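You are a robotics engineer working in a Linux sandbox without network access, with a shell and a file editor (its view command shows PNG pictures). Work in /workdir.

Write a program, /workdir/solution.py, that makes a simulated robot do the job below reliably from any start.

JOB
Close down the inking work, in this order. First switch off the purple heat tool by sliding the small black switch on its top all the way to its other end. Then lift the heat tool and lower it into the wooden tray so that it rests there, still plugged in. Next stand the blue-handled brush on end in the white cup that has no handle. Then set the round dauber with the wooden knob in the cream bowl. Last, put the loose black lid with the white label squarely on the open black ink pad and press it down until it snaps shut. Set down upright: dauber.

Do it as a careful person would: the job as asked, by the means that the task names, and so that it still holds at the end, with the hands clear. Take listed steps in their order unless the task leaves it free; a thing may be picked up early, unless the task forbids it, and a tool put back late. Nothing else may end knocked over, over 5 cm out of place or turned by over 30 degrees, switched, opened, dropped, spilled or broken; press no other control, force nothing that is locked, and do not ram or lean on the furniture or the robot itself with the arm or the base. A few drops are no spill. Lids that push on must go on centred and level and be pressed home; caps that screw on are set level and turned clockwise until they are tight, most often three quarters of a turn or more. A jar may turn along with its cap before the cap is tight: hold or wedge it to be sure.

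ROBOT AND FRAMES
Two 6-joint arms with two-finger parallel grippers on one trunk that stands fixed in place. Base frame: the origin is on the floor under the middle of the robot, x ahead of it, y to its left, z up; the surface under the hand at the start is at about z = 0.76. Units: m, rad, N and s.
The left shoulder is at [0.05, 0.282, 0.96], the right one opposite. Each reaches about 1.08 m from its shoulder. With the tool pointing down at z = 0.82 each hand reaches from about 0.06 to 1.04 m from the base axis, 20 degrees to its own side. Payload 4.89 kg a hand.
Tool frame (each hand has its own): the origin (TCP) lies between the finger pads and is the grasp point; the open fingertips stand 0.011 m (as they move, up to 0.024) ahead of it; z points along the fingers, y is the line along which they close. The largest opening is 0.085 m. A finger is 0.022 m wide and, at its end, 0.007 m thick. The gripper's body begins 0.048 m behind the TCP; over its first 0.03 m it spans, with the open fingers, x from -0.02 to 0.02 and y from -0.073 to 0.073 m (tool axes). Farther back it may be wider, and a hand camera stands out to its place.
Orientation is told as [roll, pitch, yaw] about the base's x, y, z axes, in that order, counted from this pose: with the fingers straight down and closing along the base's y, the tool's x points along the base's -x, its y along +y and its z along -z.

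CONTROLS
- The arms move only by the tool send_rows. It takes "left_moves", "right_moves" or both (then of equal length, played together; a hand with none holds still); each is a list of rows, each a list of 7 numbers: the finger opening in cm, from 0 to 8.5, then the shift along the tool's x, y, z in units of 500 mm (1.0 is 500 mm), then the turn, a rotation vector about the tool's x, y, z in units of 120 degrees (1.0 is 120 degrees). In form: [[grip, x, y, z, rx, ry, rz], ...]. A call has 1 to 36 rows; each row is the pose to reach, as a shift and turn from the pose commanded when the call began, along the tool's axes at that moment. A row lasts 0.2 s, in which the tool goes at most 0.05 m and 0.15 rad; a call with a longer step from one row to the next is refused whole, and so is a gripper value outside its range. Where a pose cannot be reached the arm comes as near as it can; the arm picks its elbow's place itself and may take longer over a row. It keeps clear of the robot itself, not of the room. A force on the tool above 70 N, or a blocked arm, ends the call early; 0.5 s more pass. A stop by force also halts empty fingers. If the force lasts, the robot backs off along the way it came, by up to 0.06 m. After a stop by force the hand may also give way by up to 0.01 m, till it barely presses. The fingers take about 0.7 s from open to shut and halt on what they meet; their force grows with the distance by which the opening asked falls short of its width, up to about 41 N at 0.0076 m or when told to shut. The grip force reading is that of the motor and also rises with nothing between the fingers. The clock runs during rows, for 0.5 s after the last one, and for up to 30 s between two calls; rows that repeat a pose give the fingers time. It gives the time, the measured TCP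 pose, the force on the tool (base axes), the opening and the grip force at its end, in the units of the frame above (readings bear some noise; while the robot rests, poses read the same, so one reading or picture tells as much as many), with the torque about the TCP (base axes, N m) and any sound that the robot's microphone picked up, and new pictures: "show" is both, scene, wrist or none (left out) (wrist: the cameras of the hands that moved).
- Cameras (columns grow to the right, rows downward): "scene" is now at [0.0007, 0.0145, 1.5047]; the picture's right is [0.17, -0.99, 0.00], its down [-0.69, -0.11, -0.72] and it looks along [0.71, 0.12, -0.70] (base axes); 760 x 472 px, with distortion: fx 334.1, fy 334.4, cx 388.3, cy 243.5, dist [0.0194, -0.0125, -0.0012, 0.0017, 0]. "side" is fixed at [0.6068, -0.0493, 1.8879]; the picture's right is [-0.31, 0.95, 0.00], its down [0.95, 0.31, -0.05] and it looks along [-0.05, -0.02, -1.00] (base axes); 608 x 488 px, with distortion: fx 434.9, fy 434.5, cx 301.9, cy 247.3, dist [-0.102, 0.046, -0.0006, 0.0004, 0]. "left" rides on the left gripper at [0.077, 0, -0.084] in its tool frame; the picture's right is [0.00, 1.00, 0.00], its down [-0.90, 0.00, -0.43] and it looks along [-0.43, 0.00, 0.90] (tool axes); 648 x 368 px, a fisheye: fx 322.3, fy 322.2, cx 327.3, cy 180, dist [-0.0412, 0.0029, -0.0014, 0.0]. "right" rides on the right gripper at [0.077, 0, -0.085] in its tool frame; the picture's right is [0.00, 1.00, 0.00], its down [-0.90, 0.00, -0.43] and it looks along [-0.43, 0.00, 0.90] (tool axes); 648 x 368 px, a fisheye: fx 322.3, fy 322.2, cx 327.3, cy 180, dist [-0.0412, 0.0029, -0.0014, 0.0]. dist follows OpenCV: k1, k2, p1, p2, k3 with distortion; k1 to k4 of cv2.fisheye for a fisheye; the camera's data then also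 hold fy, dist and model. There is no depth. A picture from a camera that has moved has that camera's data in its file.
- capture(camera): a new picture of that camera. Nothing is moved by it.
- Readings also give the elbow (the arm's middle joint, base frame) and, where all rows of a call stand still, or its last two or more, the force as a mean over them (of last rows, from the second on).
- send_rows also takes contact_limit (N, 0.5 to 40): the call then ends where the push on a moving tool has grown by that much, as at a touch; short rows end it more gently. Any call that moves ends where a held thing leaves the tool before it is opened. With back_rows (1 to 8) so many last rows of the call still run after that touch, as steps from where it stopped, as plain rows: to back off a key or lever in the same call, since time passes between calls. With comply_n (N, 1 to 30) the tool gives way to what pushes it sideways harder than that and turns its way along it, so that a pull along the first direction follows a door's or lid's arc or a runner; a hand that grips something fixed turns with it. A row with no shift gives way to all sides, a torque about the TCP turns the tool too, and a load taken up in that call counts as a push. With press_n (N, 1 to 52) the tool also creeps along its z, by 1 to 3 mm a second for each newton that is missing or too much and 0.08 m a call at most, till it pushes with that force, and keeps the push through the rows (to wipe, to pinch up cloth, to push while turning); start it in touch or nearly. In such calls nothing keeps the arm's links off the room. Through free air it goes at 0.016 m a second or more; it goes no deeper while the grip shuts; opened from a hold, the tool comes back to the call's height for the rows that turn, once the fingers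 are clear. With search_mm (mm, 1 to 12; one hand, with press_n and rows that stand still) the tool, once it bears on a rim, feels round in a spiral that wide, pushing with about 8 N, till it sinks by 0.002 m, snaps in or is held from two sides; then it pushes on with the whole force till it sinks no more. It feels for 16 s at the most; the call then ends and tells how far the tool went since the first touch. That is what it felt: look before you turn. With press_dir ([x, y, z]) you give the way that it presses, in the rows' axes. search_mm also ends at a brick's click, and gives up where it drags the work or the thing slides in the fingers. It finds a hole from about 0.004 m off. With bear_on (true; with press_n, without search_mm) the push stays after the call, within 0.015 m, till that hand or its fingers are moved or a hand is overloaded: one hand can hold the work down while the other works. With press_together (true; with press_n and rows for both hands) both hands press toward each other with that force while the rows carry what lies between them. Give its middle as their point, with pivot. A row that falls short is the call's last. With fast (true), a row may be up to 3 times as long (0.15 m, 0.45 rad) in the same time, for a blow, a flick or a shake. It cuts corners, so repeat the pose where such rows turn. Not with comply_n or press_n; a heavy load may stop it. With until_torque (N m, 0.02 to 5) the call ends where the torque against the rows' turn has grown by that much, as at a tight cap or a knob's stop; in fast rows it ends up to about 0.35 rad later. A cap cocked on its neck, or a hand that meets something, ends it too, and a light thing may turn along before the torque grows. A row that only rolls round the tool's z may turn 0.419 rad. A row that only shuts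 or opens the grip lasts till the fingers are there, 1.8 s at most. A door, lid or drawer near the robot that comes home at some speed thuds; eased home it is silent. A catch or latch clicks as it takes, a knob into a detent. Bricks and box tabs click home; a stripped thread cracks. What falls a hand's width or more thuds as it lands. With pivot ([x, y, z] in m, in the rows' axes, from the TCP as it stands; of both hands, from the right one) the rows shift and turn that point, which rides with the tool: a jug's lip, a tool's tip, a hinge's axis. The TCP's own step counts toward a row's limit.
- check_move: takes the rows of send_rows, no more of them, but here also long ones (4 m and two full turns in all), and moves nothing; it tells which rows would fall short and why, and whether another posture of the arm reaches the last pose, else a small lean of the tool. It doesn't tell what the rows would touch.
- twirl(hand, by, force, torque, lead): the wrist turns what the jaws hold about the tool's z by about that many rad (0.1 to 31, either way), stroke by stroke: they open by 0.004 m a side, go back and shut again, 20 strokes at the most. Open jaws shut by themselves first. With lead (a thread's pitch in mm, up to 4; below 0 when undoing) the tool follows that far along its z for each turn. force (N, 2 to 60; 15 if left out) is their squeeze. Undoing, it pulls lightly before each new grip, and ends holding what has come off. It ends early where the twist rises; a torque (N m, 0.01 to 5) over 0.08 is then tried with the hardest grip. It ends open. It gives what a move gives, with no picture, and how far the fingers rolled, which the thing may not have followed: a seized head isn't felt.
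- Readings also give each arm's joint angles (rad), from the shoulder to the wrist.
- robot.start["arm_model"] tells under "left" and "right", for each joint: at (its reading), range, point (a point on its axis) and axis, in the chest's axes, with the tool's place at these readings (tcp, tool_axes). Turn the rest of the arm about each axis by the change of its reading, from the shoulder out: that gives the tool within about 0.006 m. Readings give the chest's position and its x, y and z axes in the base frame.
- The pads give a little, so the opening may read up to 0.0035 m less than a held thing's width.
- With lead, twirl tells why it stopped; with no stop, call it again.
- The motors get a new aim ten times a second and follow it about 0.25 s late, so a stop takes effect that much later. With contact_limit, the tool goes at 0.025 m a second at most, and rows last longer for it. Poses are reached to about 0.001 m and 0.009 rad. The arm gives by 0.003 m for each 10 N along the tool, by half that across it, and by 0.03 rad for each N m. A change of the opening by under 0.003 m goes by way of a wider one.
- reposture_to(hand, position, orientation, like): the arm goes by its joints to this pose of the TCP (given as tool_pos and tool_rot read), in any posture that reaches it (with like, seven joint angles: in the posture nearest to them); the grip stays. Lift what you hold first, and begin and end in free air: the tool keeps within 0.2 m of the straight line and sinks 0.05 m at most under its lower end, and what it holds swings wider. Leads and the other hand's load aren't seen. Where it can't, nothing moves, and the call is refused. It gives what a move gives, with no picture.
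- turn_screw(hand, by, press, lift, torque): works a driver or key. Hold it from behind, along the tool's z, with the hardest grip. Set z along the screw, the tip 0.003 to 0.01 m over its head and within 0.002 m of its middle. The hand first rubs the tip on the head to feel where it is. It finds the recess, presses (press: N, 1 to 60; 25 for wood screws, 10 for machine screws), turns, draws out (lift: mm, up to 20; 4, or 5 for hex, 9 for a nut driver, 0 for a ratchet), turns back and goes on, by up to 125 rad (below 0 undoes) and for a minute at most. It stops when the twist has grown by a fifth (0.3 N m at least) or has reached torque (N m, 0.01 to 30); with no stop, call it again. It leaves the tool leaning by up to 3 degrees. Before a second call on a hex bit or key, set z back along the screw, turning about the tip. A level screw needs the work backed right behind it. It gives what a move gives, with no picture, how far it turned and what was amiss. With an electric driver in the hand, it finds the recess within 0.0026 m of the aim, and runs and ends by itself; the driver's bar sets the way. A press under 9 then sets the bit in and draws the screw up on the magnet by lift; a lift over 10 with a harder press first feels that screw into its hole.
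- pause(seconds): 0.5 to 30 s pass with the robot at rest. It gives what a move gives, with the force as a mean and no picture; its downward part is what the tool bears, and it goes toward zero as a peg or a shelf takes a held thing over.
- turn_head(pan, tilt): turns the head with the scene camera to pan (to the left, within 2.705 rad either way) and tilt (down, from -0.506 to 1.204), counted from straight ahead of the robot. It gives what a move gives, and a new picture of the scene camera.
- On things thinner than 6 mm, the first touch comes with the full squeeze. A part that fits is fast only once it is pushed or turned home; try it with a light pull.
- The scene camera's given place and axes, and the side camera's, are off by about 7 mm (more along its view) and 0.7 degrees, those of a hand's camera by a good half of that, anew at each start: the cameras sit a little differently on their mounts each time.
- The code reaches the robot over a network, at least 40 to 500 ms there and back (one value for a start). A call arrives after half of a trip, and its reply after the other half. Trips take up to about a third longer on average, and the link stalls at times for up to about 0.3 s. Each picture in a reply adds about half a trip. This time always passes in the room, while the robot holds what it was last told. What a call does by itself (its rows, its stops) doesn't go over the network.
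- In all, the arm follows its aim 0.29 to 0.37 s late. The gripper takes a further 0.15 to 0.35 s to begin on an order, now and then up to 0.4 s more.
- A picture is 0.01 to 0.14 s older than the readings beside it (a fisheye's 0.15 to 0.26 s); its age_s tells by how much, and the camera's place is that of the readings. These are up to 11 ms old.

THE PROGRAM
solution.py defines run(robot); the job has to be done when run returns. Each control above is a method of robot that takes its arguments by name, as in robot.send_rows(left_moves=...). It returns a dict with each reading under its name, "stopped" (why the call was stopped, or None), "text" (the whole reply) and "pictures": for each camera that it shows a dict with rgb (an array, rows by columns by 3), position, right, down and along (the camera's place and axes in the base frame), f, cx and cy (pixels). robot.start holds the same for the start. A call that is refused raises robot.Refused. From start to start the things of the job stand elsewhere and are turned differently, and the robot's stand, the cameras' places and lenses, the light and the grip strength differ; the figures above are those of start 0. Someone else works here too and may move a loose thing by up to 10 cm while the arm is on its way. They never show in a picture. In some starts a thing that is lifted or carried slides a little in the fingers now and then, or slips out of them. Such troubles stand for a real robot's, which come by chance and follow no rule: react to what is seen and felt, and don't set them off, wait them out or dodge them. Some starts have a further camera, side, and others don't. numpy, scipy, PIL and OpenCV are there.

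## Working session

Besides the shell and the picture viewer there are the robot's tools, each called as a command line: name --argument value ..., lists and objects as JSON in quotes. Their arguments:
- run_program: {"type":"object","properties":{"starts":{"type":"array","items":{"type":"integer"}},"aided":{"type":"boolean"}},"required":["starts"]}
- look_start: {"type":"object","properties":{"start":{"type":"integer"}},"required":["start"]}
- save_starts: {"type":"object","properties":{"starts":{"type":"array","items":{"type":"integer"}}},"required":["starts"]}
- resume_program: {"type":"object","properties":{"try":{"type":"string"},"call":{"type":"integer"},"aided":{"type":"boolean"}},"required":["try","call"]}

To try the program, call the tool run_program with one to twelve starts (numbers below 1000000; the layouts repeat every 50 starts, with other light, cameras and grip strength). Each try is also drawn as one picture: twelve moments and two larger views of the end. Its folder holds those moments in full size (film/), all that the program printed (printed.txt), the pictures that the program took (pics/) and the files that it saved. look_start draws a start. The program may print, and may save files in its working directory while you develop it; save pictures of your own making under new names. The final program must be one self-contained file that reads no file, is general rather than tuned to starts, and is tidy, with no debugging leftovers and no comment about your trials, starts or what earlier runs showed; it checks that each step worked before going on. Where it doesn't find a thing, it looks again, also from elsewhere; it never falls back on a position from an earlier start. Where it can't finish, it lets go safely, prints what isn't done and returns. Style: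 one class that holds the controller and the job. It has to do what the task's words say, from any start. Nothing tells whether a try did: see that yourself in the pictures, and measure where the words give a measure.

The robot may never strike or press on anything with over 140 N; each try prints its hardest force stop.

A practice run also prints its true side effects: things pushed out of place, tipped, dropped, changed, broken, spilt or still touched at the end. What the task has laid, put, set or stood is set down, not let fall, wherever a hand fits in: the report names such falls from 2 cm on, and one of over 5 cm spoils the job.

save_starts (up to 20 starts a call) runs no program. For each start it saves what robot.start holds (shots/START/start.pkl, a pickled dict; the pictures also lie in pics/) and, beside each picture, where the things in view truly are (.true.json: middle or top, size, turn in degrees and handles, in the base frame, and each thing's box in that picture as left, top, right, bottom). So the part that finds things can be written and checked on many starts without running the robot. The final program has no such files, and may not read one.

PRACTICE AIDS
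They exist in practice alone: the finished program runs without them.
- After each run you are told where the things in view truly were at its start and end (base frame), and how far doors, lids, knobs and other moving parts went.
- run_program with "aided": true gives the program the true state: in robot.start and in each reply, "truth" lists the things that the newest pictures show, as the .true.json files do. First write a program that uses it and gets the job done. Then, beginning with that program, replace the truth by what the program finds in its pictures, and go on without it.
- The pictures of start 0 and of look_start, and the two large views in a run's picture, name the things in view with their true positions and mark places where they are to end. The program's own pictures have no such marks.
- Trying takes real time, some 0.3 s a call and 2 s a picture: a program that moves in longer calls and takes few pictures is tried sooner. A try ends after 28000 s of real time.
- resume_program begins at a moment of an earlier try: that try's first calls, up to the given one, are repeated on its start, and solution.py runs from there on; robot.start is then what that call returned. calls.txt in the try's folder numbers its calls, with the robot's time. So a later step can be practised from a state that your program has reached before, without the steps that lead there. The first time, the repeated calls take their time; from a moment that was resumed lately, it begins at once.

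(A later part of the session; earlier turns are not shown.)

```bash
cd /workdir; cat > summ.py <<'E'
import json,glob,pickle,sys
names=["heat tool","heat tool switch","tray for finished cards","wash brush","rinsing cup","ink dauber","dye bowl","black ink pad","ink pad lid"]
import os
S=sorted(int(d) for d in os.listdir('shots'))
T={}
for s in S:
    t={}
    for f in glob.glob(f'shots/{s}/pics/*.true.json'):
        for th in json.load(open(f))['things']: t[th['name']]=th
    T[s]=t
for n in names:
    print(n)
    for s in S:
        th=T[s].get(n)
        if th: print('  ',s,{k:v for k,v in th.items() if k not in('name','box')})
        else: print('  ',s,None)
print(sorted(set(n for s in S for n in T[s])))
E
python3 summ.py; python3 -c "
import pickle
d=pickle.load(open('shots/0/start.pkl','rb'))
for k,v in d.items():
    if k=='pictures':
        for c,p in v.items(): print(c,{a:b for a,b in p.items() if a!='rgb'})
    else: print(k,repr(v))
"
```

```text
heat tool
   0 {'centre': [0.79, -0.258, 0.788], 'size': [0.204, 0.052, 0.056], 'yaw': -27.0, 'tilt': 0, 'foot_top_z': [0.76, 0.816]}
   1 {'centre': [0.796, -0.244, 0.788], 'size': [0.204, 0.052, 0.056], 'yaw': 83.0, 'tilt': 0, 'foot_top_z': [0.76, 0.816]}
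   2 {'centre': [0.804, -0.322, 0.788], 'size': [0.204, 0.052, 0.056], 'yaw': 11.0, 'tilt': 0, 'foot_top_z': [0.76, 0.816]}
   3 {'centre': [0.89, -0.285, 0.788], 'size': [0.204, 0.052, 0.056], 'yaw': -64.0, 'tilt': 0, 'foot_top_z': [0.76, 0.816]}
   4 {'centre': [0.844, -0.248, 0.788], 'size': [0.204, 0.052, 0.056], 'yaw': -53.0, 'tilt': 0, 'foot_top_z': [0.76, 0.816]}
   5 {'centre': [0.761, -0.228, 0.788], 'size': [0.204, 0.052, 0.056], 'yaw': 42.0, 'tilt': 0, 'foot_top_z': [0.76, 0.816]}
   6 {'centre': [0.799, -0.312, 0.788], 'size': [0.204, 0.052, 0.056], 'yaw': 38.0, 'tilt': 0, 'foot_top_z': [0.76, 0.816]}
   7 {'centre': [0.919, -0.317, 0.788], 'size': [0.204, 0.052, 0.056], 'yaw': 88.0, 'tilt': 0, 'foot_top_z': [0.76, 0.816]}
   8 {'centre': [0.861, -0.351, 0.788], 'size': [0.204, 0.052, 0.056], 'yaw': -167.0, 'tilt': 0, 'foot_top_z': [0.76, 0.816]}
   9 {'centre': [0.815, -0.287, 0.788], 'size': [0.204, 0.052, 0.056], 'yaw': -104.0, 'tilt': 0, 'foot_top_z': [0.76, 0.816]}
   10 {'centre': [0.872, -0.411, 0.788], 'size': [0.204, 0.052, 0.056], 'yaw': 29.0, 'tilt': 0, 'foot_top_z': [0.76, 0.816]}
   11 {'centre': [0.824, -0.35, 0.788], 'size': [0.204, 0.052, 0.056], 'yaw': 12.0, 'tilt': 0, 'foot_top_z': [0.76, 0.816]}
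   12 {'centre': [0.76, -0.325, 0.788], 'size': [0.204, 0.052, 0.056], 'yaw': -102.0, 'tilt': 0, 'foot_top_z': [0.76, 0.816]}
   13 {'centre': [0.839, -0.309, 0.788], 'size': [0.204, 0.052, 0.056], 'yaw': -77.0, 'tilt': 0, 'foot_top_z': [0.76, 0.816]}
   14 {'centre': [0.801, -0.329, 0.788], 'size': [0.204, 0.052, 0.056], 'yaw': -76.0, 'tilt': 0, 'foot_top_z': [0.76, 0.816]}
   15 {'centre': [0.749, -0.331, 0.788], 'size': [0.204, 0.052, 0.056], 'yaw': -105.0, 'tilt': 0, 'foot_top_z': [0.76, 0.817]}
   16 {'centre': [0.804, -0.309, 0.788], 'size': [0.204, 0.052, 0.056], 'yaw': 87.0, 'tilt': 0, 'foot_top_z': [0.76, 0.816]}
   17 {'centre': [0.881, -0.293, 0.788], 'size': [0.204, 0.052, 0.056], 'yaw': 129.0, 'tilt': 0, 'foot_top_z': [0.76, 0.816]}
   18 {'centre': [0.742, -0.171, 0.788], 'size': [0.204, 0.052, 0.056], 'yaw': 19.0, 'tilt': 0, 'foot_top_z': [0.76, 0.816]}
   19 {'centre': [0.763, -0.272, 0.788], 'size': [0.204, 0.052, 0.056], 'yaw': -72.0, 'tilt': 0, 'foot_top_z': [0.76, 0.816]}
   20 {'centre': [0.776, -0.223, 0.788], 'size': [0.204, 0.052, 0.056], 'yaw': -9.0, 'tilt': 0, 'foot_top_z': [0.76, 0.817]}
   21 {'centre': [0.784, -0.361, 0.788], 'size': [0.204, 0.052, 0.056], 'yaw': -79.0, 'tilt': 0, 'foot_top_z': [0.76, 0.816]}
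   22 {'centre': [0.826, -0.284, 0.788], 'size': [0.204, 0.052, 0.056], 'yaw': -116.0, 'tilt': 0, 'foot_top_z': [0.76, 0.816]}
   23 {'centre': [0.777, -0.288, 0.788], 'size': [0.204, 0.052, 0.056], 'yaw': -125.0, 'tilt': 0, 'foot_top_z': [0.76, 0.816]}
   24 {'centre': [0.748, -0.272, 0.788], 'size': [0.204, 0.052, 0.056], 'yaw': -77.0, 'tilt': 0, 'foot_top_z': [0.76, 0.816]}
   25 {'centre': [0.744, -0.216, 0.788], 'size': [0.204, 0.052, 0.056], 'yaw': 86.0, 'tilt': 0, 'foot_top_z': [0.76, 0.816]}
   26 {'centre': [0.844, -0.317, 0.788], 'size': [0.204, 0.052, 0.056], 'yaw': -163.0, 'tilt': 0, 'foot_top_z': [0.76, 0.816]}
   27 {'centre': [0.835, -0.357, 0.788], 'size': [0.204, 0.052, 0.056], 'yaw': 167.0, 'tilt': 0, 'foot_top_z': [0.76, 0.816]}
   28 {'centre': [0.874, -0.367, 0.788], 'size': [0.204, 0.052, 0.056], 'yaw': 46.0, 'tilt': 0, 'foot_top_z': [0.76, 0.816]}
   29 {'centre': [0.745, -0.221, 0.788], 'size': [0.204, 0.052, 0.056], 'yaw': 87.0, 'tilt': 0, 'foot_top_z': [0.76, 0.816]}
heat tool switch
   0 {'centre': [0.791, -0.259, 0.82], 'moves': 'slides', 'axis': [-0.89, 0.46, 0.0], 'now': 0.012, 'shut_open': [0.0, 0.012]}
   1 {'centre': [0.796, -0.243, 0.82], 'moves': 'slides', 'axis': [-0.13, -0.99, 0.0], 'now': 0.012, 'shut_open': [0.0, 0.012]}
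   2 {'centre': [0.805, -0.321, 0.82], 'moves': 'slides', 'axis': [-0.98, -0.2, 0.0], 'now': 0.012, 'shut_open': [0.0, 0.012]}
   3 {'centre': [0.89, -0.286, 0.82], 'moves': 'slides', 'axis': [-0.44, 0.9, 0.0], 'now': 0.012, 'shut_open': [0.0, 0.012]}
   4 {'centre': [0.844, -0.248, 0.82], 'moves': 'slides', 'axis': [-0.6, 0.8, 0.0], 'now': 0.012, 'shut_open': [0.0, 0.012]}
   5 {'centre': [0.762, -0.228, 0.82], 'moves': 'slides', 'axis': [-0.74, -0.67, 0.0], 'now': 0.012, 'shut_open': [0.0, 0.012]}
   6 {'centre': [0.8, -0.312, 0.82], 'moves': 'slides', 'axis': [-0.78, -0.62, 0.0], 'now': 0.012, 'shut_open': [0.0, 0.012]}
   7 {'centre': [0.919, -0.316, 0.82], 'moves': 'slides', 'axis': [-0.03, -1.0, 0.0], 'now': 0.012, 'shut_open': [0.0, 0.012]}
   8 {'centre': [0.86, -0.351, 0.82], 'moves': 'slides', 'axis': [0.97, 0.23, 0.0], 'now': 0.012, 'shut_open': [0.0, 0.012]}
   9 {'centre': [0.815, -0.288, 0.82], 'moves': 'slides', 'axis': [0.24, 0.97, 0.0], 'now': 0.012, 'shut_open': [0.0, 0.012]}
   10 {'centre': [0.873, -0.41, 0.82], 'moves': 'slides', 'axis': [-0.88, -0.48, 0.0], 'now': 0.012, 'shut_open': [0.0, 0.012]}
   11 {'centre': [0.825, -0.349, 0.82], 'moves': 'slides', 'axis': [-0.98, -0.21, 0.0], 'now': 0.012, 'shut_open': [0.0, 0.012]}
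   12 {'centre': [0.76, -0.326, 0.82], 'moves': 'slides', 'axis': [0.22, 0.98, 0.0], 'now': 0.012, 'shut_open': [0.0, 0.012]}
   13 {'centre': [0.84, -0.31, 0.82], 'moves': 'slides', 'axis': [-0.23, 0.97, 0.0], 'now': 0.012, 'shut_open': [0.0, 0.012]}
   14 {'centre': [0.801, -0.33, 0.82], 'moves': 'slides', 'axis': [-0.24, 0.97, 0.0], 'now': 0.012, 'shut_open': [0.0, 0.012]}
   15 {'centre': [0.749, -0.332, 0.82], 'moves': 'slides', 'axis': [0.26, 0.97, 0.0], 'now': 0.012, 'shut_open': [0.0, 0.012]}
   16 {'centre': [0.804, -0.308, 0.82], 'moves': 'slides', 'axis': [-0.05, -1.0, 0.0], 'now': 0.012, 'shut_open': [0.0, 0.012]}
   17 {'centre': [0.881, -0.292, 0.82], 'moves': 'slides', 'axis': [0.63, -0.77, 0.0], 'now': 0.012, 'shut_open': [0.0, 0.012]}
   18 {'centre': [0.743, -0.17, 0.82], 'moves': 'slides', 'axis': [-0.95, -0.32, 0.0], 'now': 0.012, 'shut_open': [0.0, 0.012]}
   19 {'centre': [0.764, -0.273, 0.82], 'moves': 'slides', 'axis': [-0.31, 0.95, 0.0], 'now': 0.012, 'shut_open': [0.0, 0.012]}
   20 {'centre': [0.777, -0.223, 0.82], 'moves': 'slides', 'axis': [-0.99, 0.16, 0.0], 'now': 0.012, 'shut_open': [0.0, 0.012]}
   21 {'centre': [0.784, -0.362, 0.82], 'moves': 'slides', 'axis': [-0.18, 0.98, 0.0], 'now': 0.012, 'shut_open': [0.0, 0.012]}
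   22 {'centre': [0.825, -0.285, 0.82], 'moves': 'slides', 'axis': [0.44, 0.9, 0.0], 'now': 0.012, 'shut_open': [0.0, 0.012]}
   23 {'centre': [0.777, -0.289, 0.82], 'moves': 'slides', 'axis': [0.57, 0.82, 0.0], 'now': 0.012, 'shut_open': [0.0, 0.012]}
   24 {'centre': [0.749, -0.273, 0.82], 'moves': 'slides', 'axis': [-0.22, 0.97, 0.0], 'now': 0.012, 'shut_open': [0.0, 0.012]}
   25 {'centre': [0.744, -0.215, 0.82], 'moves': 'slides', 'axis': [-0.07, -1.0, 0.0], 'now': 0.012, 'shut_open': [0.0, 0.012]}
   26 {'centre': [0.843, -0.318, 0.82], 'moves': 'slides', 'axis': [0.95, 0.3, 0.0], 'now': 0.012, 'shut_open': [0.0, 0.012]}
   27 {'centre': [0.834, -0.356, 0.82], 'moves': 'slides', 'axis': [0.98, -0.22, 0.0], 'now': 0.012, 'shut_open': [0.0, 0.012]}
   28 {'centre': [0.874, -0.366, 0.82], 'moves': 'slides', 'axis': [-0.69, -0.72, 0.0], 'now': 0.012, 'shut_open': [0.0, 0.012]}
   29 {'centre': [0.745, -0.22, 0.82], 'moves': 'slides', 'axis': [-0.06, -1.0, 0.0], 'now': 0.012, 'shut_open': [0.0, 0.012]}
tray for finished cards
   0 {'centre': [0.563, -0.105, 0.772], 'size': [0.2, 0.14, 0.025], 'yaw': -90.0, 'tilt': 0, 'foot_top_z': [0.76, 0.785]}
   1 {'centre': [0.57, -0.202, 0.773], 'size': [0.2, 0.14, 0.025], 'yaw': -164.0, 'tilt': 0, 'foot_top_z': [0.76, 0.785]}
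   2 {'centre': [0.545, -0.072, 0.772], 'size': [0.2, 0.14, 0.025], 'yaw': -61.0, 'tilt': 0, 'foot_top_z': [0.76, 0.785]}
   3 {'centre': [0.621, -0.082, 0.772], 'size': [0.2, 0.14, 0.025], 'yaw': -112.0, 'tilt': 0, 'foot_top_z': [0.76, 0.785]}
   4 {'centre': [0.641, -0.104, 0.772], 'size': [0.2, 0.14, 0.025], 'yaw': 83.0, 'tilt': 0, 'foot_top_z': [0.76, 0.785]}
   5 {'centre': [0.503, -0.098, 0.772], 'size': [0.2, 0.14, 0.025], 'yaw': -135.0, 'tilt': 0, 'foot_top_z': [0.76, 0.785]}
   6 {'centre': [0.516, -0.163, 0.772], 'size': [0.2, 0.14, 0.025], 'yaw': -172.0, 'tilt': 0, 'foot_top_z': [0.76, 0.785]}
   7 {'centre': [0.553, -0.181, 0.772], 'size': [0.2, 0.14, 0.025], 'yaw': -138.0, 'tilt': 0, 'foot_top_z': [0.76, 0.785]}
   8 {'centre': [0.583, -0.233, 0.772], 'size': [0.2, 0.14, 0.025], 'yaw': -10.0, 'tilt': 0, 'foot_top_z': [0.76, 0.785]}
   9 {'centre': [0.568, -0.228, 0.772], 'size': [0.2, 0.14, 0.025], 'yaw': 128.0, 'tilt': 0, 'foot_top_z': [0.76, 0.785]}
   10 {'centre': [0.63, -0.185, 0.772], 'size': [0.2, 0.14, 0.025], 'yaw': 86.0, 'tilt': 0, 'foot_top_z': [0.76, 0.785]}
   11 {'centre': [0.454, -0.179, 0.772], 'size': [0.2, 0.14, 0.025], 'yaw': 98.0, 'tilt': 0, 'foot_top_z': [0.76, 0.785]}
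   12 {'centre': [0.486, -0.184, 0.772], 'size': [0.2, 0.14, 0.025], 'yaw': -14.0, 'tilt': 0, 'foot_top_z': [0.76, 0.785]}
   13 {'centre': [0.556, -0.145, 0.772], 'size': [0.2, 0.14, 0.025], 'yaw': -27.0, 'tilt': 0, 'foot_top_z': [0.76, 0.785]}
   14 {'centre': [0.556, -0.194, 0.772], 'size': [0.2, 0.14, 0.025], 'yaw': 13.0, 'tilt': 0, 'foot_top_z': [0.76, 0.785]}
   15 {'centre': [0.58, -0.23, 0.772], 'size': [0.2, 0.14, 0.025], 'yaw': -90.0, 'tilt': 0, 'foot_top_z': [0.76, 0.785]}
   16 {'centre': [0.475, -0.196, 0.772], 'size': [0.2, 0.14, 0.025], 'yaw': -9.0, 'tilt': 0, 'foot_top_z': [0.76, 0.785]}
   17 {'centre': [0.579, -0.125, 0.772], 'size': [0.2, 0.14, 0.025], 'yaw': -96.0, 'tilt': 0, 'foot_top_z': [0.76, 0.785]}
   18 {'centre': [0.49, -0.162, 0.772], 'size': [0.2, 0.14, 0.025], 'yaw': -100.0, 'tilt': 0, 'foot_top_z': [0.76, 0.785]}
   19 {'centre': [0.529, -0.14, 0.772], 'size': [0.2, 0.14, 0.025], 'yaw': 1.0, 'tilt': 0, 'foot_top_z': [0.76, 0.785]}
   20 {'centre': [0.591, -0.128, 0.772], 'size': [0.2, 0.14, 0.025], 'yaw': 91.0, 'tilt': 0, 'foot_top_z': [0.76, 0.785]}
   21 {'centre': [0.459, -0.195, 0.772], 'size': [0.2, 0.14, 0.025], 'yaw': -99.0, 'tilt': 0, 'foot_top_z': [0.76, 0.785]}
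   22 {'centre': [0.468, -0.189, 0.772], 'size': [0.2, 0.14, 0.025], 'yaw': 166.0, 'tilt': 0, 'foot_top_z': [0.76, 0.785]}
   23 {'centre': [0.44, -0.108, 0.772], 'size': [0.2, 0.14, 0.025], 'yaw': -82.0, 'tilt': 0, 'foot_top_z': [0.76, 0.785]}
   24 {'centre': [0.477, -0.178, 0.772], 'size': [0.2, 0.14, 0.025], 'yaw': -19.0, 'tilt': 0, 'foot_top_z': [0.76, 0.785]}
   25 {'centre': [0.489, -0.166, 0.772], 'size': [0.2, 0.14, 0.025], 'yaw': 162.0, 'tilt': 0, 'foot_top_z': [0.76, 0.785]}
   26 {'centre': [0.624, -0.109, 0.772], 'size': [0.2, 0.14, 0.025], 'yaw': 79.0, 'tilt': 0, 'foot_top_z': [0.76, 0.785]}
   27 {'centre': [0.58, -0.219, 0.773], 'size': [0.2, 0.14, 0.025], 'yaw': -172.0, 'tilt': 0, 'foot_top_z': [0.76, 0.785]}
   28 {'centre': [0.574, -0.226, 0.772], 'size': [0.2, 0.14, 0.025], 'yaw': 146.0, 'tilt': 0, 'foot_top_z': [0.76, 0.785]}
   29 {'centre': [0.459, -0.193, 0.772], 'size': [0.2, 0.14, 0.025], 'yaw': 12.0, 'tilt': 0, 'foot_top_z': [0.76, 0.785]}
wash brush
   0 {'centre': [0.419, 0.015, 0.765], 'size': [0.175, 0.019, 0.011], 'yaw': 71.0, 'tilt': 1, 'foot_top_z': [0.759, 0.772]}
   1 {'centre': [0.578, -0.028, 0.765], 'size': [0.175, 0.019, 0.011], 'yaw': 2.0, 'tilt': 1, 'foot_top_z': [0.759, 0.772]}
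   2 {'centre': [0.649, 0.126, 0.765], 'size': [0.175, 0.019, 0.011], 'yaw': 172.0, 'tilt': 1, 'foot_top_z': [0.759, 0.772]}
   3 {'centre': [0.489, 0.015, 0.765], 'size': [0.175, 0.019, 0.011], 'yaw': 94.0, 'tilt': 1, 'foot_top_z': [0.759, 0.772]}
   4 {'centre': [0.504, 0.117, 0.765], 'size': [0.175, 0.019, 0.011], 'yaw': -25.0, 'tilt': 1, 'foot_top_z': [0.759, 0.772]}
   5 {'centre': [0.35, 0.308, 0.765], 'size': [0.175, 0.019, 0.011], 'yaw': -90.0, 'tilt': 1, 'foot_top_z': [0.759, 0.772]}
   6 {'centre': [0.526, 0.012, 0.765], 'size': [0.175, 0.019, 0.011], 'yaw': 140.0, 'tilt': 1, 'foot_top_z': [0.759, 0.772]}
   7 {'centre': [0.487, 0.093, 0.765], 'size': [0.175, 0.019, 0.011], 'yaw': 86.0, 'tilt': 1, 'foot_top_z': [0.759, 0.772]}
   8 {'centre': [0.517, 0.046, 0.765], 'size': [0.175, 0.019, 0.011], 'yaw': -56.0, 'tilt': 1, 'foot_top_z': [0.759, 0.772]}
   9 {'centre': [0.556, 0.129, 0.765], 'size': [0.175, 0.019, 0.011], 'yaw': 172.0, 'tilt': 1, 'foot_top_z': [0.759, 0.772]}
   10 {'centre': [0.587, 0.1, 0.765], 'size': [0.175, 0.019, 0.011], 'yaw': 111.0, 'tilt': 1, 'foot_top_z': [0.759, 0.772]}
   11 {'centre': [0.414, 0.108, 0.765], 'size': [0.175, 0.019, 0.011], 'yaw': -114.0, 'tilt': 1, 'foot_top_z': [0.759, 0.772]}
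   12 {'centre': [0.45, 0.189, 0.765], 'size': [0.175, 0.019, 0.011], 'yaw': 10.0, 'tilt': 1, 'foot_top_z': [0.759, 0.772]}
   13 {'centre': [0.474, 0.143, 0.765], 'size': [0.175, 0.019, 0.011], 'yaw': 125.0, 'tilt': 1, 'foot_top_z': [0.759, 0.772]}
   14 {'centre': [0.646, 0.02, 0.765], 'size': [0.175, 0.019, 0.011], 'yaw': -13.0, 'tilt': 1, 'foot_top_z': [0.759, 0.772]}
   15 {'centre': [0.467, 0.032, 0.765], 'size': [0.175, 0.019, 0.011], 'yaw': -23.0, 'tilt': 1, 'foot_top_z': [0.759, 0.772]}
   16 {'centre': [0.435, 0.045, 0.765], 'size': [0.175, 0.019, 0.011], 'yaw': -81.0, 'tilt': 1, 'foot_top_z': [0.759, 0.772]}
   17 {'centre': [0.482, 0.247, 0.765], 'size': [0.175, 0.019, 0.011], 'yaw': 95.0, 'tilt': 1, 'foot_top_z': [0.759, 0.772]}
   18 {'centre': [0.508, 0.085, 0.765], 'size': [0.175, 0.019, 0.011], 'yaw': -90.0, 'tilt': 1, 'foot_top_z': [0.759, 0.772]}
   19 {'centre': [0.402, 0.083, 0.765], 'size': [0.175, 0.019, 0.011], 'yaw': -99.0, 'tilt': 1, 'foot_top_z': [0.759, 0.772]}
   20 {'centre': [0.584, 0.187, 0.765], 'size': [0.175, 0.019, 0.011], 'yaw': -142.0, 'tilt': 1, 'foot_top_z': [0.759, 0.772]}
   21 {'centre': [0.47, 0.123, 0.765], 'size': [0.175, 0.019, 0.011], 'yaw': -82.0, 'tilt': 1, 'foot_top_z': [0.759, 0.772]}
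   22 {'centre': [0.517, 0.318, 0.765], 'size': [0.175, 0.019, 0.011], 'yaw': 14.0, 'tilt': 1, 'foot_top_z': [0.759, 0.772]}
   23 {'centre': [0.39, 0.271, 0.765], 'size': [0.175, 0.019, 0.011], 'yaw': 130.0, 'tilt': 1, 'foot_top_z': [0.759, 0.772]}
   24 {'centre': [0.413, 0.257, 0.765], 'size': [0.175, 0.019, 0.011], 'yaw': -116.0, 'tilt': 1, 'foot_top_z': [0.759, 0.772]}
   25 {'centre': [0.415, 0.058, 0.765], 'size': [0.175, 0.019, 0.011], 'yaw': -59.0, 'tilt': 1, 'foot_top_z': [0.759, 0.772]}
   26 {'centre': [0.454, 0.017, 0.765], 'size': [0.175, 0.019, 0.011], 'yaw': -103.0, 'tilt': 1, 'foot_top_z': [0.759, 0.772]}
   27 {'centre': [0.525, 0.046, 0.765], 'size': [0.175, 0.019, 0.011], 'yaw': 92.0, 'tilt': 1, 'foot_top_z': [0.759, 0.772]}
   28 {'centre': [0.514, 0.114, 0.765], 'size': [0.175, 0.019, 0.011], 'yaw': 159.0, 'tilt': 1, 'foot_top_z': [0.759, 0.772]}
   29 {'centre': [0.418, 0.18, 0.765], 'size': [0.175, 0.019, 0.011], 'yaw': 92.0, 'tilt': 1, 'foot_top_z': [0.759, 0.772]}
< truncated lines 125-189 >
...}
   2 {'centre': [0.603, 0.537, 0.782], 'size': [0.104, 0.101, 0.043], 'yaw': -87.0, 'tilt': 0, 'foot_top_z': [0.76, 0.803]}
   3 {'centre': [0.63, 0.465, 0.782], 'size': [0.104, 0.101, 0.043], 'yaw': -172.0, 'tilt': 0, 'foot_top_z': [0.76, 0.803]}
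   4 {'centre': [0.561, 0.453, 0.782], 'size': [0.104, 0.101, 0.043], 'yaw': -161.0, 'tilt': 0, 'foot_top_z': [0.76, 0.803]}
   5 {'centre': [0.432, 0.417, 0.782], 'size': [0.104, 0.101, 0.043], 'yaw': -83.0, 'tilt': 0, 'foot_top_z': [0.76, 0.803]}
   6 {'centre': [0.448, 0.398, 0.782], 'size': [0.104, 0.101, 0.043], 'yaw': -21.0, 'tilt': 0, 'foot_top_z': [0.76, 0.803]}
   7 {'centre': [0.487, 0.337, 0.782], 'size': [0.104, 0.101, 0.043], 'yaw': 88.0, 'tilt': 0, 'foot_top_z': [0.76, 0.803]}
   8 {'centre': [0.543, 0.284, 0.782], 'size': [0.104, 0.101, 0.043], 'yaw': -142.0, 'tilt': 0, 'foot_top_z': [0.76, 0.803]}
   9 {'centre': [0.504, 0.335, 0.782], 'size': [0.104, 0.101, 0.043], 'yaw': 123.0, 'tilt': 0, 'foot_top_z': [0.76, 0.803]}
   10 {'centre': [0.528, 0.298, 0.782], 'size': [0.104, 0.101, 0.043], 'yaw': 85.0, 'tilt': 0, 'foot_top_z': [0.76, 0.803]}
   11 {'centre': [0.444, 0.36, 0.782], 'size': [0.104, 0.101, 0.043], 'yaw': -146.0, 'tilt': 0, 'foot_top_z': [0.76, 0.803]}
   12 {'centre': [0.586, 0.38, 0.782], 'size': [0.104, 0.101, 0.043], 'yaw': -22.0, 'tilt': 0, 'foot_top_z': [0.76, 0.803]}
   13 {'centre': [0.518, 0.435, 0.782], 'size': [0.104, 0.101, 0.043], 'yaw': 171.0, 'tilt': 0, 'foot_top_z': [0.76, 0.803]}
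   14 {'centre': [0.601, 0.21, 0.782], 'size': [0.104, 0.101, 0.043], 'yaw': 9.0, 'tilt': 0, 'foot_top_z': [0.76, 0.803]}
   15 {'centre': [0.534, 0.355, 0.782], 'size': [0.104, 0.101, 0.043], 'yaw': 130.0, 'tilt': 0, 'foot_top_z': [0.76, 0.803]}
   16 {'centre': [0.488, 0.417, 0.782], 'size': [0.104, 0.101, 0.043], 'yaw': -178.0, 'tilt': 0, 'foot_top_z': [0.76, 0.803]}
   17 {'centre': [0.662, 0.373, 0.782], 'size': [0.104, 0.101, 0.043], 'yaw': 7.0, 'tilt': 0, 'foot_top_z': [0.76, 0.803]}
   18 {'centre': [0.489, 0.435, 0.782], 'size': [0.104, 0.101, 0.043], 'yaw': -165.0, 'tilt': 0, 'foot_top_z': [0.76, 0.803]}
   19 {'centre': [0.599, 0.45, 0.782], 'size': [0.104, 0.101, 0.043], 'yaw': -163.0, 'tilt': 0, 'foot_top_z': [0.76, 0.803]}
   20 {'centre': [0.646, 0.43, 0.782], 'size': [0.104, 0.101, 0.043], 'yaw': -58.0, 'tilt': 0, 'foot_top_z': [0.76, 0.803]}
   21 {'centre': [0.452, 0.34, 0.782], 'size': [0.104, 0.101, 0.043], 'yaw': 146.0, 'tilt': 0, 'foot_top_z': [0.76, 0.803]}
   22 {'centre': [0.553, 0.435, 0.782], 'size': [0.104, 0.101, 0.043], 'yaw': 34.0, 'tilt': 0, 'foot_top_z': [0.76, 0.803]}
   23 {'centre': [0.49, 0.418, 0.782], 'size': [0.104, 0.101, 0.043], 'yaw': -4.0, 'tilt': 0, 'foot_top_z': [0.76, 0.803]}
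   24 {'centre': [0.406, 0.435, 0.782], 'size': [0.104, 0.101, 0.043], 'yaw': 112.0, 'tilt': 0, 'foot_top_z': [0.76, 0.803]}
   25 {'centre': [0.537, 0.216, 0.782], 'size': [0.104, 0.101, 0.043], 'yaw': 79.0, 'tilt': 0, 'foot_top_z': [0.76, 0.803]}
   26 {'centre': [0.545, 0.42, 0.782], 'size': [0.104, 0.101, 0.043], 'yaw': -66.0, 'tilt': 0, 'foot_top_z': [0.76, 0.803]}
   27 {'centre': [0.465, 0.312, 0.782], 'size': [0.104, 0.101, 0.043], 'yaw': 34.0, 'tilt': 0, 'foot_top_z': [0.76, 0.803]}
   28 {'centre': [0.635, 0.292, 0.782], 'size': [0.104, 0.101, 0.043], 'yaw': -28.0, 'tilt': 0, 'foot_top_z': [0.76, 0.803]}
   29 {'centre': [0.494, 0.429, 0.782], 'size': [0.104, 0.101, 0.043], 'yaw': -94.0, 'tilt': 0, 'foot_top_z': [0.76, 0.803]}
black ink pad
   0 {'centre': [0.81, 0.241, 0.771], 'size': [0.092, 0.069, 0.017], 'yaw': -74.0, 'tilt': 0, 'foot_top_z': [0.762, 0.779]}
   1 {'centre': [0.81, 0.191, 0.771], 'size': [0.092, 0.069, 0.017], 'yaw': -74.0, 'tilt': 0, 'foot_top_z': [0.762, 0.779]}
   2 {'centre': [0.81, 0.241, 0.771], 'size': [0.092, 0.069, 0.017], 'yaw': -74.0, 'tilt': 0, 'foot_top_z': [0.762, 0.779]}
   3 {'centre': [0.86, 0.191, 0.771], 'size': [0.092, 0.069, 0.017], 'yaw': -74.0, 'tilt': 0, 'foot_top_z': [0.762, 0.779]}
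   4 {'centre': [0.86, 0.241, 0.771], 'size': [0.092, 0.069, 0.017], 'yaw': -74.0, 'tilt': 0, 'foot_top_z': [0.762, 0.779]}
   5 {'centre': [0.759, 0.241, 0.771], 'size': [0.092, 0.069, 0.017], 'yaw': -74.0, 'tilt': 0, 'foot_top_z': [0.762, 0.779]}
   6 {'centre': [0.81, 0.191, 0.771], 'size': [0.092, 0.069, 0.017], 'yaw': -74.0, 'tilt': 0, 'foot_top_z': [0.762, 0.779]}
   7 {'centre': [0.86, 0.191, 0.771], 'size': [0.092, 0.069, 0.017], 'yaw': -74.0, 'tilt': 0, 'foot_top_z': [0.762, 0.779]}
   8 {'centre': [0.86, 0.141, 0.771], 'size': [0.092, 0.069, 0.017], 'yaw': -74.0, 'tilt': 0, 'foot_top_z': [0.762, 0.779]}
   9 {'centre': [0.86, 0.141, 0.771], 'size': [0.092, 0.069, 0.017], 'yaw': -74.0, 'tilt': 0, 'foot_top_z': [0.762, 0.779]}
   10 {'centre': [0.859, 0.141, 0.771], 'size': [0.092, 0.069, 0.017], 'yaw': -74.0, 'tilt': 0, 'foot_top_z': [0.762, 0.779]}
   11 {'centre': [0.81, 0.191, 0.771], 'size': [0.092, 0.069, 0.017], 'yaw': -74.0, 'tilt': 0, 'foot_top_z': [0.762, 0.779]}
   12 {'centre': [0.81, 0.191, 0.771], 'size': [0.092, 0.069, 0.017], 'yaw': -74.0, 'tilt': 0, 'foot_top_z': [0.762, 0.779]}
   13 {'centre': [0.86, 0.191, 0.771], 'size': [0.092, 0.069, 0.017], 'yaw': -74.0, 'tilt': 0, 'foot_top_z': [0.762, 0.779]}
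   14 {'centre': [0.86, 0.141, 0.771], 'size': [0.092, 0.069, 0.017], 'yaw': -74.0, 'tilt': 0, 'foot_top_z': [0.762, 0.779]}
   15 {'centre': [0.81, 0.141, 0.771], 'size': [0.092, 0.069, 0.017], 'yaw': -74.0, 'tilt': 0, 'foot_top_z': [0.762, 0.779]}
   16 {'centre': [0.76, 0.191, 0.771], 'size': [0.092, 0.069, 0.017], 'yaw': -74.0, 'tilt': 0, 'foot_top_z': [0.762, 0.779]}
   17 {'centre': [0.86, 0.191, 0.771], 'size': [0.092, 0.069, 0.017], 'yaw': -74.0, 'tilt': 0, 'foot_top_z': [0.762, 0.779]}
   18 {'centre': [0.81, 0.191, 0.771], 'size': [0.092, 0.069, 0.017], 'yaw': -74.0, 'tilt': 0, 'foot_top_z': [0.762, 0.779]}
   19 {'centre': [0.809, 0.241, 0.771], 'size': [0.092, 0.069, 0.017], 'yaw': -74.0, 'tilt': 0, 'foot_top_z': [0.762, 0.779]}
   20 {'centre': [0.86, 0.191, 0.771], 'size': [0.092, 0.069, 0.017], 'yaw': -74.0, 'tilt': 0, 'foot_top_z': [0.762, 0.779]}
   21 {'centre': [0.81, 0.141, 0.771], 'size': [0.092, 0.069, 0.017], 'yaw': -74.0, 'tilt': 0, 'foot_top_z': [0.762, 0.779]}
   22 {'centre': [0.81, 0.191, 0.771], 'size': [0.092, 0.069, 0.017], 'yaw': -74.0, 'tilt': 0, 'foot_top_z': [0.762, 0.779]}
   23 {'centre': [0.76, 0.241, 0.771], 'size': [0.092, 0.069, 0.017], 'yaw': -74.0, 'tilt': 0, 'foot_top_z': [0.762, 0.779]}
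   24 {'centre': [0.76, 0.191, 0.771], 'size': [0.092, 0.069, 0.017], 'yaw': -74.0, 'tilt': 0, 'foot_top_z': [0.762, 0.779]}
   25 {'centre': [0.81, 0.191, 0.771], 'size': [0.092, 0.069, 0.017], 'yaw': -74.0, 'tilt': 0, 'foot_top_z': [0.762, 0.779]}
   26 {'centre': [0.86, 0.191, 0.771], 'size': [0.092, 0.069, 0.017], 'yaw': -74.0, 'tilt': 0, 'foot_top_z': [0.762, 0.779]}
   27 {'centre': [0.81, 0.191, 0.771], 'size': [0.092, 0.069, 0.017], 'yaw': -74.0, 'tilt': 0, 'foot_top_z': [0.762, 0.779]}
   28 {'centre': [0.86, 0.141, 0.771], 'size': [0.092, 0.069, 0.017], 'yaw': -74.0, 'tilt': 0, 'foot_top_z': [0.762, 0.779]}
   29 {'centre': [0.759, 0.191, 0.771], 'size': [0.092, 0.069, 0.017], 'yaw': -74.0, 'tilt': 0, 'foot_top_z': [0.762, 0.779]}
ink pad lid
   0 {'centre': [0.72, 0.01, 0.766], 'size': [0.092, 0.069, 0.013], 'yaw': -90.0, 'tilt': 0, 'foot_top_z': [0.76, 0.773]}
   1 {'centre': [0.72, -0.04, 0.766], 'size': [0.092, 0.069, 0.013], 'yaw': -90.0, 'tilt': 0, 'foot_top_z': [0.76, 0.773]}
   2 {'centre': [0.72, 0.01, 0.766], 'size': [0.092, 0.069, 0.013], 'yaw': -90.0, 'tilt': 0, 'foot_top_z': [0.76, 0.773]}
   3 None
   4 {'centre': [0.77, 0.01, 0.766], 'size': [0.092, 0.069, 0.013], 'yaw': -90.0, 'tilt': 0, 'foot_top_z': [0.76, 0.773]}
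   5 {'centre': [0.67, 0.01, 0.766], 'size': [0.092, 0.069, 0.013], 'yaw': -90.0, 'tilt': 0, 'foot_top_z': [0.76, 0.773]}
   6 None
   7 None
   8 {'centre': [0.77, -0.09, 0.766], 'size': [0.092, 0.069, 0.013], 'yaw': -90.0, 'tilt': 0, 'foot_top_z': [0.76, 0.773]}
   9 {'centre': [0.77, -0.09, 0.766], 'size': [0.092, 0.069, 0.013], 'yaw': -90.0, 'tilt': 0, 'foot_top_z': [0.76, 0.773]}
   10 {'centre': [0.77, -0.09, 0.766], 'size': [0.092, 0.069, 0.013], 'yaw': -90.0, 'tilt': 0, 'foot_top_z': [0.76, 0.773]}
   11 {'centre': [0.72, -0.04, 0.766], 'size': [0.092, 0.069, 0.013], 'yaw': -90.0, 'tilt': 0, 'foot_top_z': [0.76, 0.773]}
   12 {'centre': [0.72, -0.04, 0.766], 'size': [0.092, 0.069, 0.013], 'yaw': -90.0, 'tilt': 0, 'foot_top_z': [0.76, 0.773]}
   13 {'centre': [0.77, -0.04, 0.766], 'size': [0.092, 0.069, 0.013], 'yaw': -90.0, 'tilt': 0, 'foot_top_z': [0.76, 0.773]}
   14 None
   15 {'centre': [0.72, -0.09, 0.766], 'size': [0.092, 0.069, 0.013], 'yaw': -90.0, 'tilt': 0, 'foot_top_z': [0.76, 0.773]}
   16 {'centre': [0.67, -0.04, 0.766], 'size': [0.092, 0.069, 0.013], 'yaw': -90.0, 'tilt': 0, 'foot_top_z': [0.76, 0.773]}
   17 {'centre': [0.77, -0.04, 0.766], 'size': [0.092, 0.069, 0.013], 'yaw': -90.0, 'tilt': 0, 'foot_top_z': [0.76, 0.773]}
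   18 {'centre': [0.72, -0.04, 0.766], 'size': [0.092, 0.069, 0.013], 'yaw': -90.0, 'tilt': 0, 'foot_top_z': [0.76, 0.773]}
   19 {'centre': [0.72, 0.01, 0.766], 'size': [0.092, 0.069, 0.013], 'yaw': -90.0, 'tilt': 0, 'foot_top_z': [0.76, 0.773]}
   20 None
   21 {'centre': [0.72, -0.09, 0.766], 'size': [0.092, 0.069, 0.013], 'yaw': -90.0, 'tilt': 0, 'foot_top_z': [0.76, 0.773]}
   22 None
   23 {'centre': [0.67, 0.01, 0.766], 'size': [0.092, 0.069, 0.013], 'yaw': -90.0, 'tilt': 0, 'foot_top_z': [0.76, 0.773]}
   24 {'centre': [0.67, -0.04, 0.766], 'size': [0.092, 0.069, 0.013], 'yaw': -90.0, 'tilt': 0, 'foot_top_z': [0.76, 0.773]}
   25 {'centre': [0.72, -0.04, 0.766], 'size': [0.092, 0.069, 0.013], 'yaw': -90.0, 'tilt': 0, 'foot_top_z': [0.76, 0.773]}
   26 None
   27 {'centre': [0.72, -0.04, 0.766], 'size': [0.092, 0.069, 0.013], 'yaw': -90.0, 'tilt': 0, 'foot_top_z': [0.76, 0.773]}
   28 {'centre': [0.77, -0.09, 0.766], 'size': [0.092, 0.069, 0.013], 'yaw': -90.0, 'tilt': 0, 'foot_top_z': [0.76, 0.773]}
   29 {'centre': [0.67, -0.04, 0.766], 'size': [0.092, 0.069, 0.013], 'yaw': -90.0, 'tilt': 0, 'foot_top_z': [0.76, 0.773]}
['black ink pad', 'dye bowl', 'grey pear stamp', 'heat tool', 'heat tool cord', 'heat tool plug', 'heat tool switch', 'ink dauber', 'ink pad lid', 'kraft backing card', 'long lettering stamp', 'pink ledger card', 'rinsing cup', 'scrap paper sheet', 'small monogram stamp', 'square acrylic block', 'task lamp plug', 'tray for finished cards', 'wash brush', 'white tag']
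stopped None
text 't: 0.0\nleft_tool_pos: [0.4996, 0.2542, 1.0723]\nleft_tool_rot: [0.0, 0.0, 0.0]\nleft_wrist_force: [-0.1, 0.4, 0.2]\nleft_ft_torque: [0.01, 0.01, 0.0]\nleft_gripper_width: 0.085\nleft_finger_force: 0.1\nleft_joint angles: [0.072, -0.084, 0.0, 1.833, 1.747, 1.571, 0.072]\nleft_elbow: [0.0258, 0.4179, 1.3826]\nright_tool_pos: [0.5248, -0.1972, 1.1384]\nright_tool_rot: [0.0, 0.0, 0.0]\nright_wrist_force: [0.6, -0.8, -0.1]\nright_ft_torque: [0.04, 0.0, -0.01]\nright_gripper_width: 0.0852\nright_finger_force: 0.1\nright_joint angles: [0.185, 0.014, 0.0, 1.569, 1.583, 1.571, 0.185]\nright_elbow: [0.0661, -0.4131, 1.384]\nchest position: [-0.0, -0.0001, 0.96]\nchest axes: [[1.0, -0.0002, 0.0], [0.0002, 1.0, 0.0], [0.0, 0.0, 1.0]]\nhead pan, tilt: [0.166, 0.77]'
t 0.0
left_tool_pos [0.4996, 0.2542, 1.0723]
left_tool_rot [0.0, 0.0, 0.0]
left_wrist_force [-0.1, 0.4, 0.2]
left_ft_torque [0.01, 0.01, 0.0]
left_gripper_width 0.085
left_finger_force 0.1
left_joint angles [0.072, -0.084, 0.0, 1.833, 1.747, 1.571, 0.072]
left_elbow [0.0258, 0.4179, 1.3826]
right_tool_pos [0.5248, -0.1972, 1.1384]
right_tool_rot [0.0, 0.0, 0.0]
right_wrist_force [0.6, -0.8, -0.1]
right_ft_torque [0.04, 0.0, -0.01]
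right_gripper_width 0.0852
right_finger_force 0.1
right_joint angles [0.185, 0.014, 0.0, 1.569, 1.583, 1.571, 0.185]
right_elbow [0.0661, -0.4131, 1.384]
chest position [-0.0, -0.0001, 0.96]
chest axes [[1.0, -0.0002, 0.0], [0.0002, 1.0, 0.0], [0.0, 0.0, 1.0]]
head pan, tilt [0.166, 0.77]
scene {'position': array([7.0000e-04, 1.4500e-02, 1.5047e+00]), 'right': array([ 0.1652, -0.9863,  0.    ]), 'down': array([-0.6864, -0.1149, -0.7181]), 'along': array([ 0.7082,  0.1186, -0.6959]), 'f': 334.1, 'cx': 388.3, 'cy': 243.5, 'fy': 334.4, 'dist': array([ 0.0194, -0.0125, -0.0012,  0.0017,  0.    ]), 'model': 'radial', 'age_s': 0.112}
right {'position': array([ 0.4481, -0.1961,  1.2236]), 'right': array([-1.e-04,  1.e+00,  4.e-04]), 'down': array([ 9.025e-01, -1.000e-04,  4.306e-01]), 'along': array([ 4.306e-01,  4.000e-04, -9.025e-01]), 'f': 322.3, 'cx': 327.3, 'cy': 180.0, 'fy': 322.2, 'dist': array([-0.0412,  0.0029, -0.0014,  0.    ]), 'model': 'fisheye', 'age_s': 0.193}
left {'position': array([0.423 , 0.2542, 1.1568]), 'right': array([-2.e-04,  1.e+00, -2.e-04]), 'down': array([9.027e-01, 2.000e-04, 4.305e-01]), 'along': array([ 4.305e-01, -1.000e-04, -9.027e-01]), 'f': 322.3, 'cx': 327.3, 'cy': 180.0, 'fy': 322.2, 'dist': array([-0.0412,  0.0029, -0.0014,  0.    ]), 'model': 'fisheye', 'age_s': 0.19}
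side {'position': array([ 0.6068, -0.0493,  1.8879]), 'right': array([-0.3061,  0.952 ,  0.    ]), 'down': array([ 0.9506,  0.3057, -0.0539]), 'along': array([-0.0513, -0.0165, -0.9985]), 'f': 434.9, 'cx': 301.9, 'cy': 247.3, 'fy': 434.5, 'dist': array([-0.102 ,  0.046 , -0.0006,  0.0004,  0.    ]), 'model': 'radial', 'age_s': 0.115}
arm_model {'left': {'at': [0.07121, -0.08412, 0.0, 1.83172, 1.74777, 1.57062, 0.07086], 'range': [[-2.96706, 2.96706], [-1.65806, 1.95477], [0.0, 0.0], [0.03491, 2.86234], [-1.15192, 4.76475], [-2.96706, 2.96706], [-3.05433, 3.05433]], 'point': [[0.06, 0.42, 0.0], [0.0502, 0.2823, 0.0], [0.0502, 0.2823, 0.0], [0.0239, 0.4156, 0.4235], [0.4088, 0.3881, 0.3545], [0.3998, 0.2614, 0.3545], [0.4995, 0.2543, 0.2545]], 'axis': [[0.0, 0.0, -1.0], [0.0711, 0.9975, 0.0], [0.0, 0.0, 0.0], [0.0711, 0.9975, 0.0], [-0.0711, -0.9975, 0.0], [0.9975, -0.0711, 0.0001], [-0.0001, 0.0001, 1.0]], 'slides': [False, False, False, False, False, False, False], 'tcp': [0.4996, 0.2543, 0.1125], 'tool_axes': [[-1.0, 0.0002, -0.0001], [0.0002, 1.0, -0.0001], [0.0001, -0.0001, -1.0]]}, 'right': {'at': [0.18431, 0.01379, 0.0, 1.56853, 1.58232, 1.5708, 0.18448], 'range': [[-2.96706, 2.96706], [-1.65806, 1.95477], [0.0, 0.0], [0.03491, 2.86234], [-1.15192, 4.76475], [-2.96706, 2.96706], [-3.05433, 3.05433]], 'point': [[0.06, -0.42, 0.0], [0.0347, -0.2843, 0.0], [0.0347, -0.2843, 0.0], [0.0644, -0.4121, 0.425], [0.4498, -0.3402, 0.4205], [0.4265, -0.2153, 0.4205], [0.5248, -0.197, 0.3205]], 'axis': [[0.0, 0.0, 1.0], [-0.1833, 0.9831, 0.0], [0.0, 0.0, 0.0], [-0.1833, 0.9831, 0.0], [0.1833, -0.9831, 0.0], [-0.9831, -0.1833, -0.0001], [0.0001, 0.0001, -1.0]], 'slides': [False, False, False, False, False, False, False], 'tcp': [0.5248, -0.197, 0.1784], 'tool_axes': [[-1.0, 0.0002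, -0.0001], [0.0002, 1.0, 0.0001], [0.0001, 0.0001, -1.0]]}}
```

```bash
cd /workdir; mkdir -p v; cat > mont.py <<'E'
import cv2,sys,numpy as np
def montage(ims,cols,out,scale=1.0,labels=None):
    h=max(i.shape[0] for i in ims); w=max(i.shape[1] for i in ims)
    rows=(len(ims)+cols-1)//cols
    M=np.zeros((rows*h,cols*w,3),np.uint8)
    for k,i in enumerate(ims):
        i=i.copy()
        if labels: cv2.putText(i,str(labels[k]),(4,16),0,0.55,(0,255,255),1,cv2.LINE_AA)
        r,c=divmod(k,cols); M[r*h:r*h+i.shape[0],c*w:c*w+i.shape[1]]=i
    if scale!=1: M=cv2.resize(M,None,fx=scale,fy=scale,interpolation=cv2.INTER_AREA if scale<1 else cv2.INTER_CUBIC)
    cv2.imwrite(out,M)
if __name__=='__main__':
    out=sys.argv[1]; cols=int(sys.argv[2]); sc=float(sys.argv[3]); fs=sys.argv[4:]
    montage([cv2.imread(f) for f in fs],cols,out,sc,[f[-32:] for f in fs])
E
python3 mont.py v/a.png 3 1 shots/{1,2,3,5,7,8}/pics/000_side.png
python3 summ.py | sed -n '/^rinsing/,/^dye/p' | cut -c1-45 | paste - - - | head -24
```

```text
rinsing cup	   0 {'centre': [0.606, 0.071, 0.8], 'size': 	   1 {'centre': [0.572, 0.098, 0.8], 'size': 
   2 {'centre': [0.411, 0.199, 0.8], 'size': 	   3 {'centre': [0.797, 0.063, 0.8], 'size': 	   4 {'centre': [0.488, -0.02, 0.8], 'size': 
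   5 {'centre': [0.517, 0.23, 0.8], 'size': [	   6 {'centre': [0.581, 0.255, 0.8], 'size': 	   7 {'centre': [0.648, -0.011, 0.8], 'size':
   8 {'centre': [0.66, -0.068, 0.8], 'size': 	   9 {'centre': [0.481, 0.03, 0.8], 'size': [	   10 {'centre': [0.463, -0.101, 0.8], 'size'
   11 {'centre': [0.551, 0.03, 0.8], 'size': 	   12 {'centre': [0.583, 0.032, 0.8], 'size':	   13 {'centre': [0.626, 0.184, 0.8], 'size':
   14 {'centre': [0.484, 0.042, 0.8], 'size':	   15 {'centre': [0.435, -0.077, 0.8], 'size'	   16 {'centre': [0.529, 0.079, 0.8], 'size':
   17 {'centre': [0.618, 0.089, 0.8], 'size':	   18 {'centre': [0.424, 0.086, 0.8], 'size':	   19 {'centre': [0.582, 0.319, 0.8], 'size':
   20 {'centre': [0.62, 0.057, 0.8], 'size': 	   21 {'centre': [0.567, 0.147, 0.8], 'size':	   22 {'centre': [0.582, 0.197, 0.8], 'size':
   23 {'centre': [0.423, 0.129, 0.8], 'size':	   24 {'centre': [0.35, 0.014, 0.8], 'size': 	   25 {'centre': [0.601, 0.005, 0.8], 'size':
   26 {'centre': [0.623, 0.09, 0.8], 'size': 	   27 {'centre': [0.645, 0.066, 0.8], 'size':	   28 {'centre': [0.569, -0.032, 0.8], 'size'
   29 {'centre': [0.529, 0.158, 0.8], 'size':	ink dauber	   0 {'centre': [0.81, 0.241, 0.814], 'size':
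   1 {'centre': [0.81, 0.191, 0.814], 'size':	   2 {'centre': [0.81, 0.241, 0.814], 'size':	   3 {'centre': [0.86, 0.191, 0.814], 'size':
   4 {'centre': [0.86, 0.241, 0.814], 'size':	   5 {'centre': [0.759, 0.241, 0.814], 'size'	   6 {'centre': [0.81, 0.191, 0.814], 'size':
   7 {'centre': [0.86, 0.191, 0.814], 'size':	   8 {'centre': [0.86, 0.141, 0.814], 'size':	   9 {'centre': [0.86, 0.141, 0.814], 'size':
   10 {'centre': [0.859, 0.141, 0.814], 'size	   11 {'centre': [0.81, 0.191, 0.814], 'size'	   12 {'centre': [0.81, 0.191, 0.814], 'size'
   13 {'centre': [0.86, 0.191, 0.814], 'size'	   14 {'centre': [0.86, 0.141, 0.814], 'size'	   15 {'centre': [0.81, 0.141, 0.814], 'size'
   16 {'centre': [0.76, 0.191, 0.814], 'size'	   17 {'centre': [0.86, 0.191, 0.814], 'size'	   18 {'centre': [0.81, 0.191, 0.814], 'size'
   19 {'centre': [0.809, 0.241, 0.814], 'size	   20 {'centre': [0.86, 0.191, 0.814], 'size'	   21 {'centre': [0.81, 0.141, 0.814], 'size'
   22 {'centre': [0.81, 0.191, 0.814], 'size'	   23 {'centre': [0.76, 0.241, 0.814], 'size'	   24 {'centre': [0.76, 0.191, 0.814], 'size'
   25 {'centre': [0.81, 0.191, 0.814], 'size'	   26 {'centre': [0.86, 0.191, 0.814], 'size'	   27 {'centre': [0.81, 0.191, 0.814], 'size'
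   28 {'centre': [0.86, 0.141, 0.814], 'size'	   29 {'centre': [0.759, 0.191, 0.814], 'size	dye bowl
```

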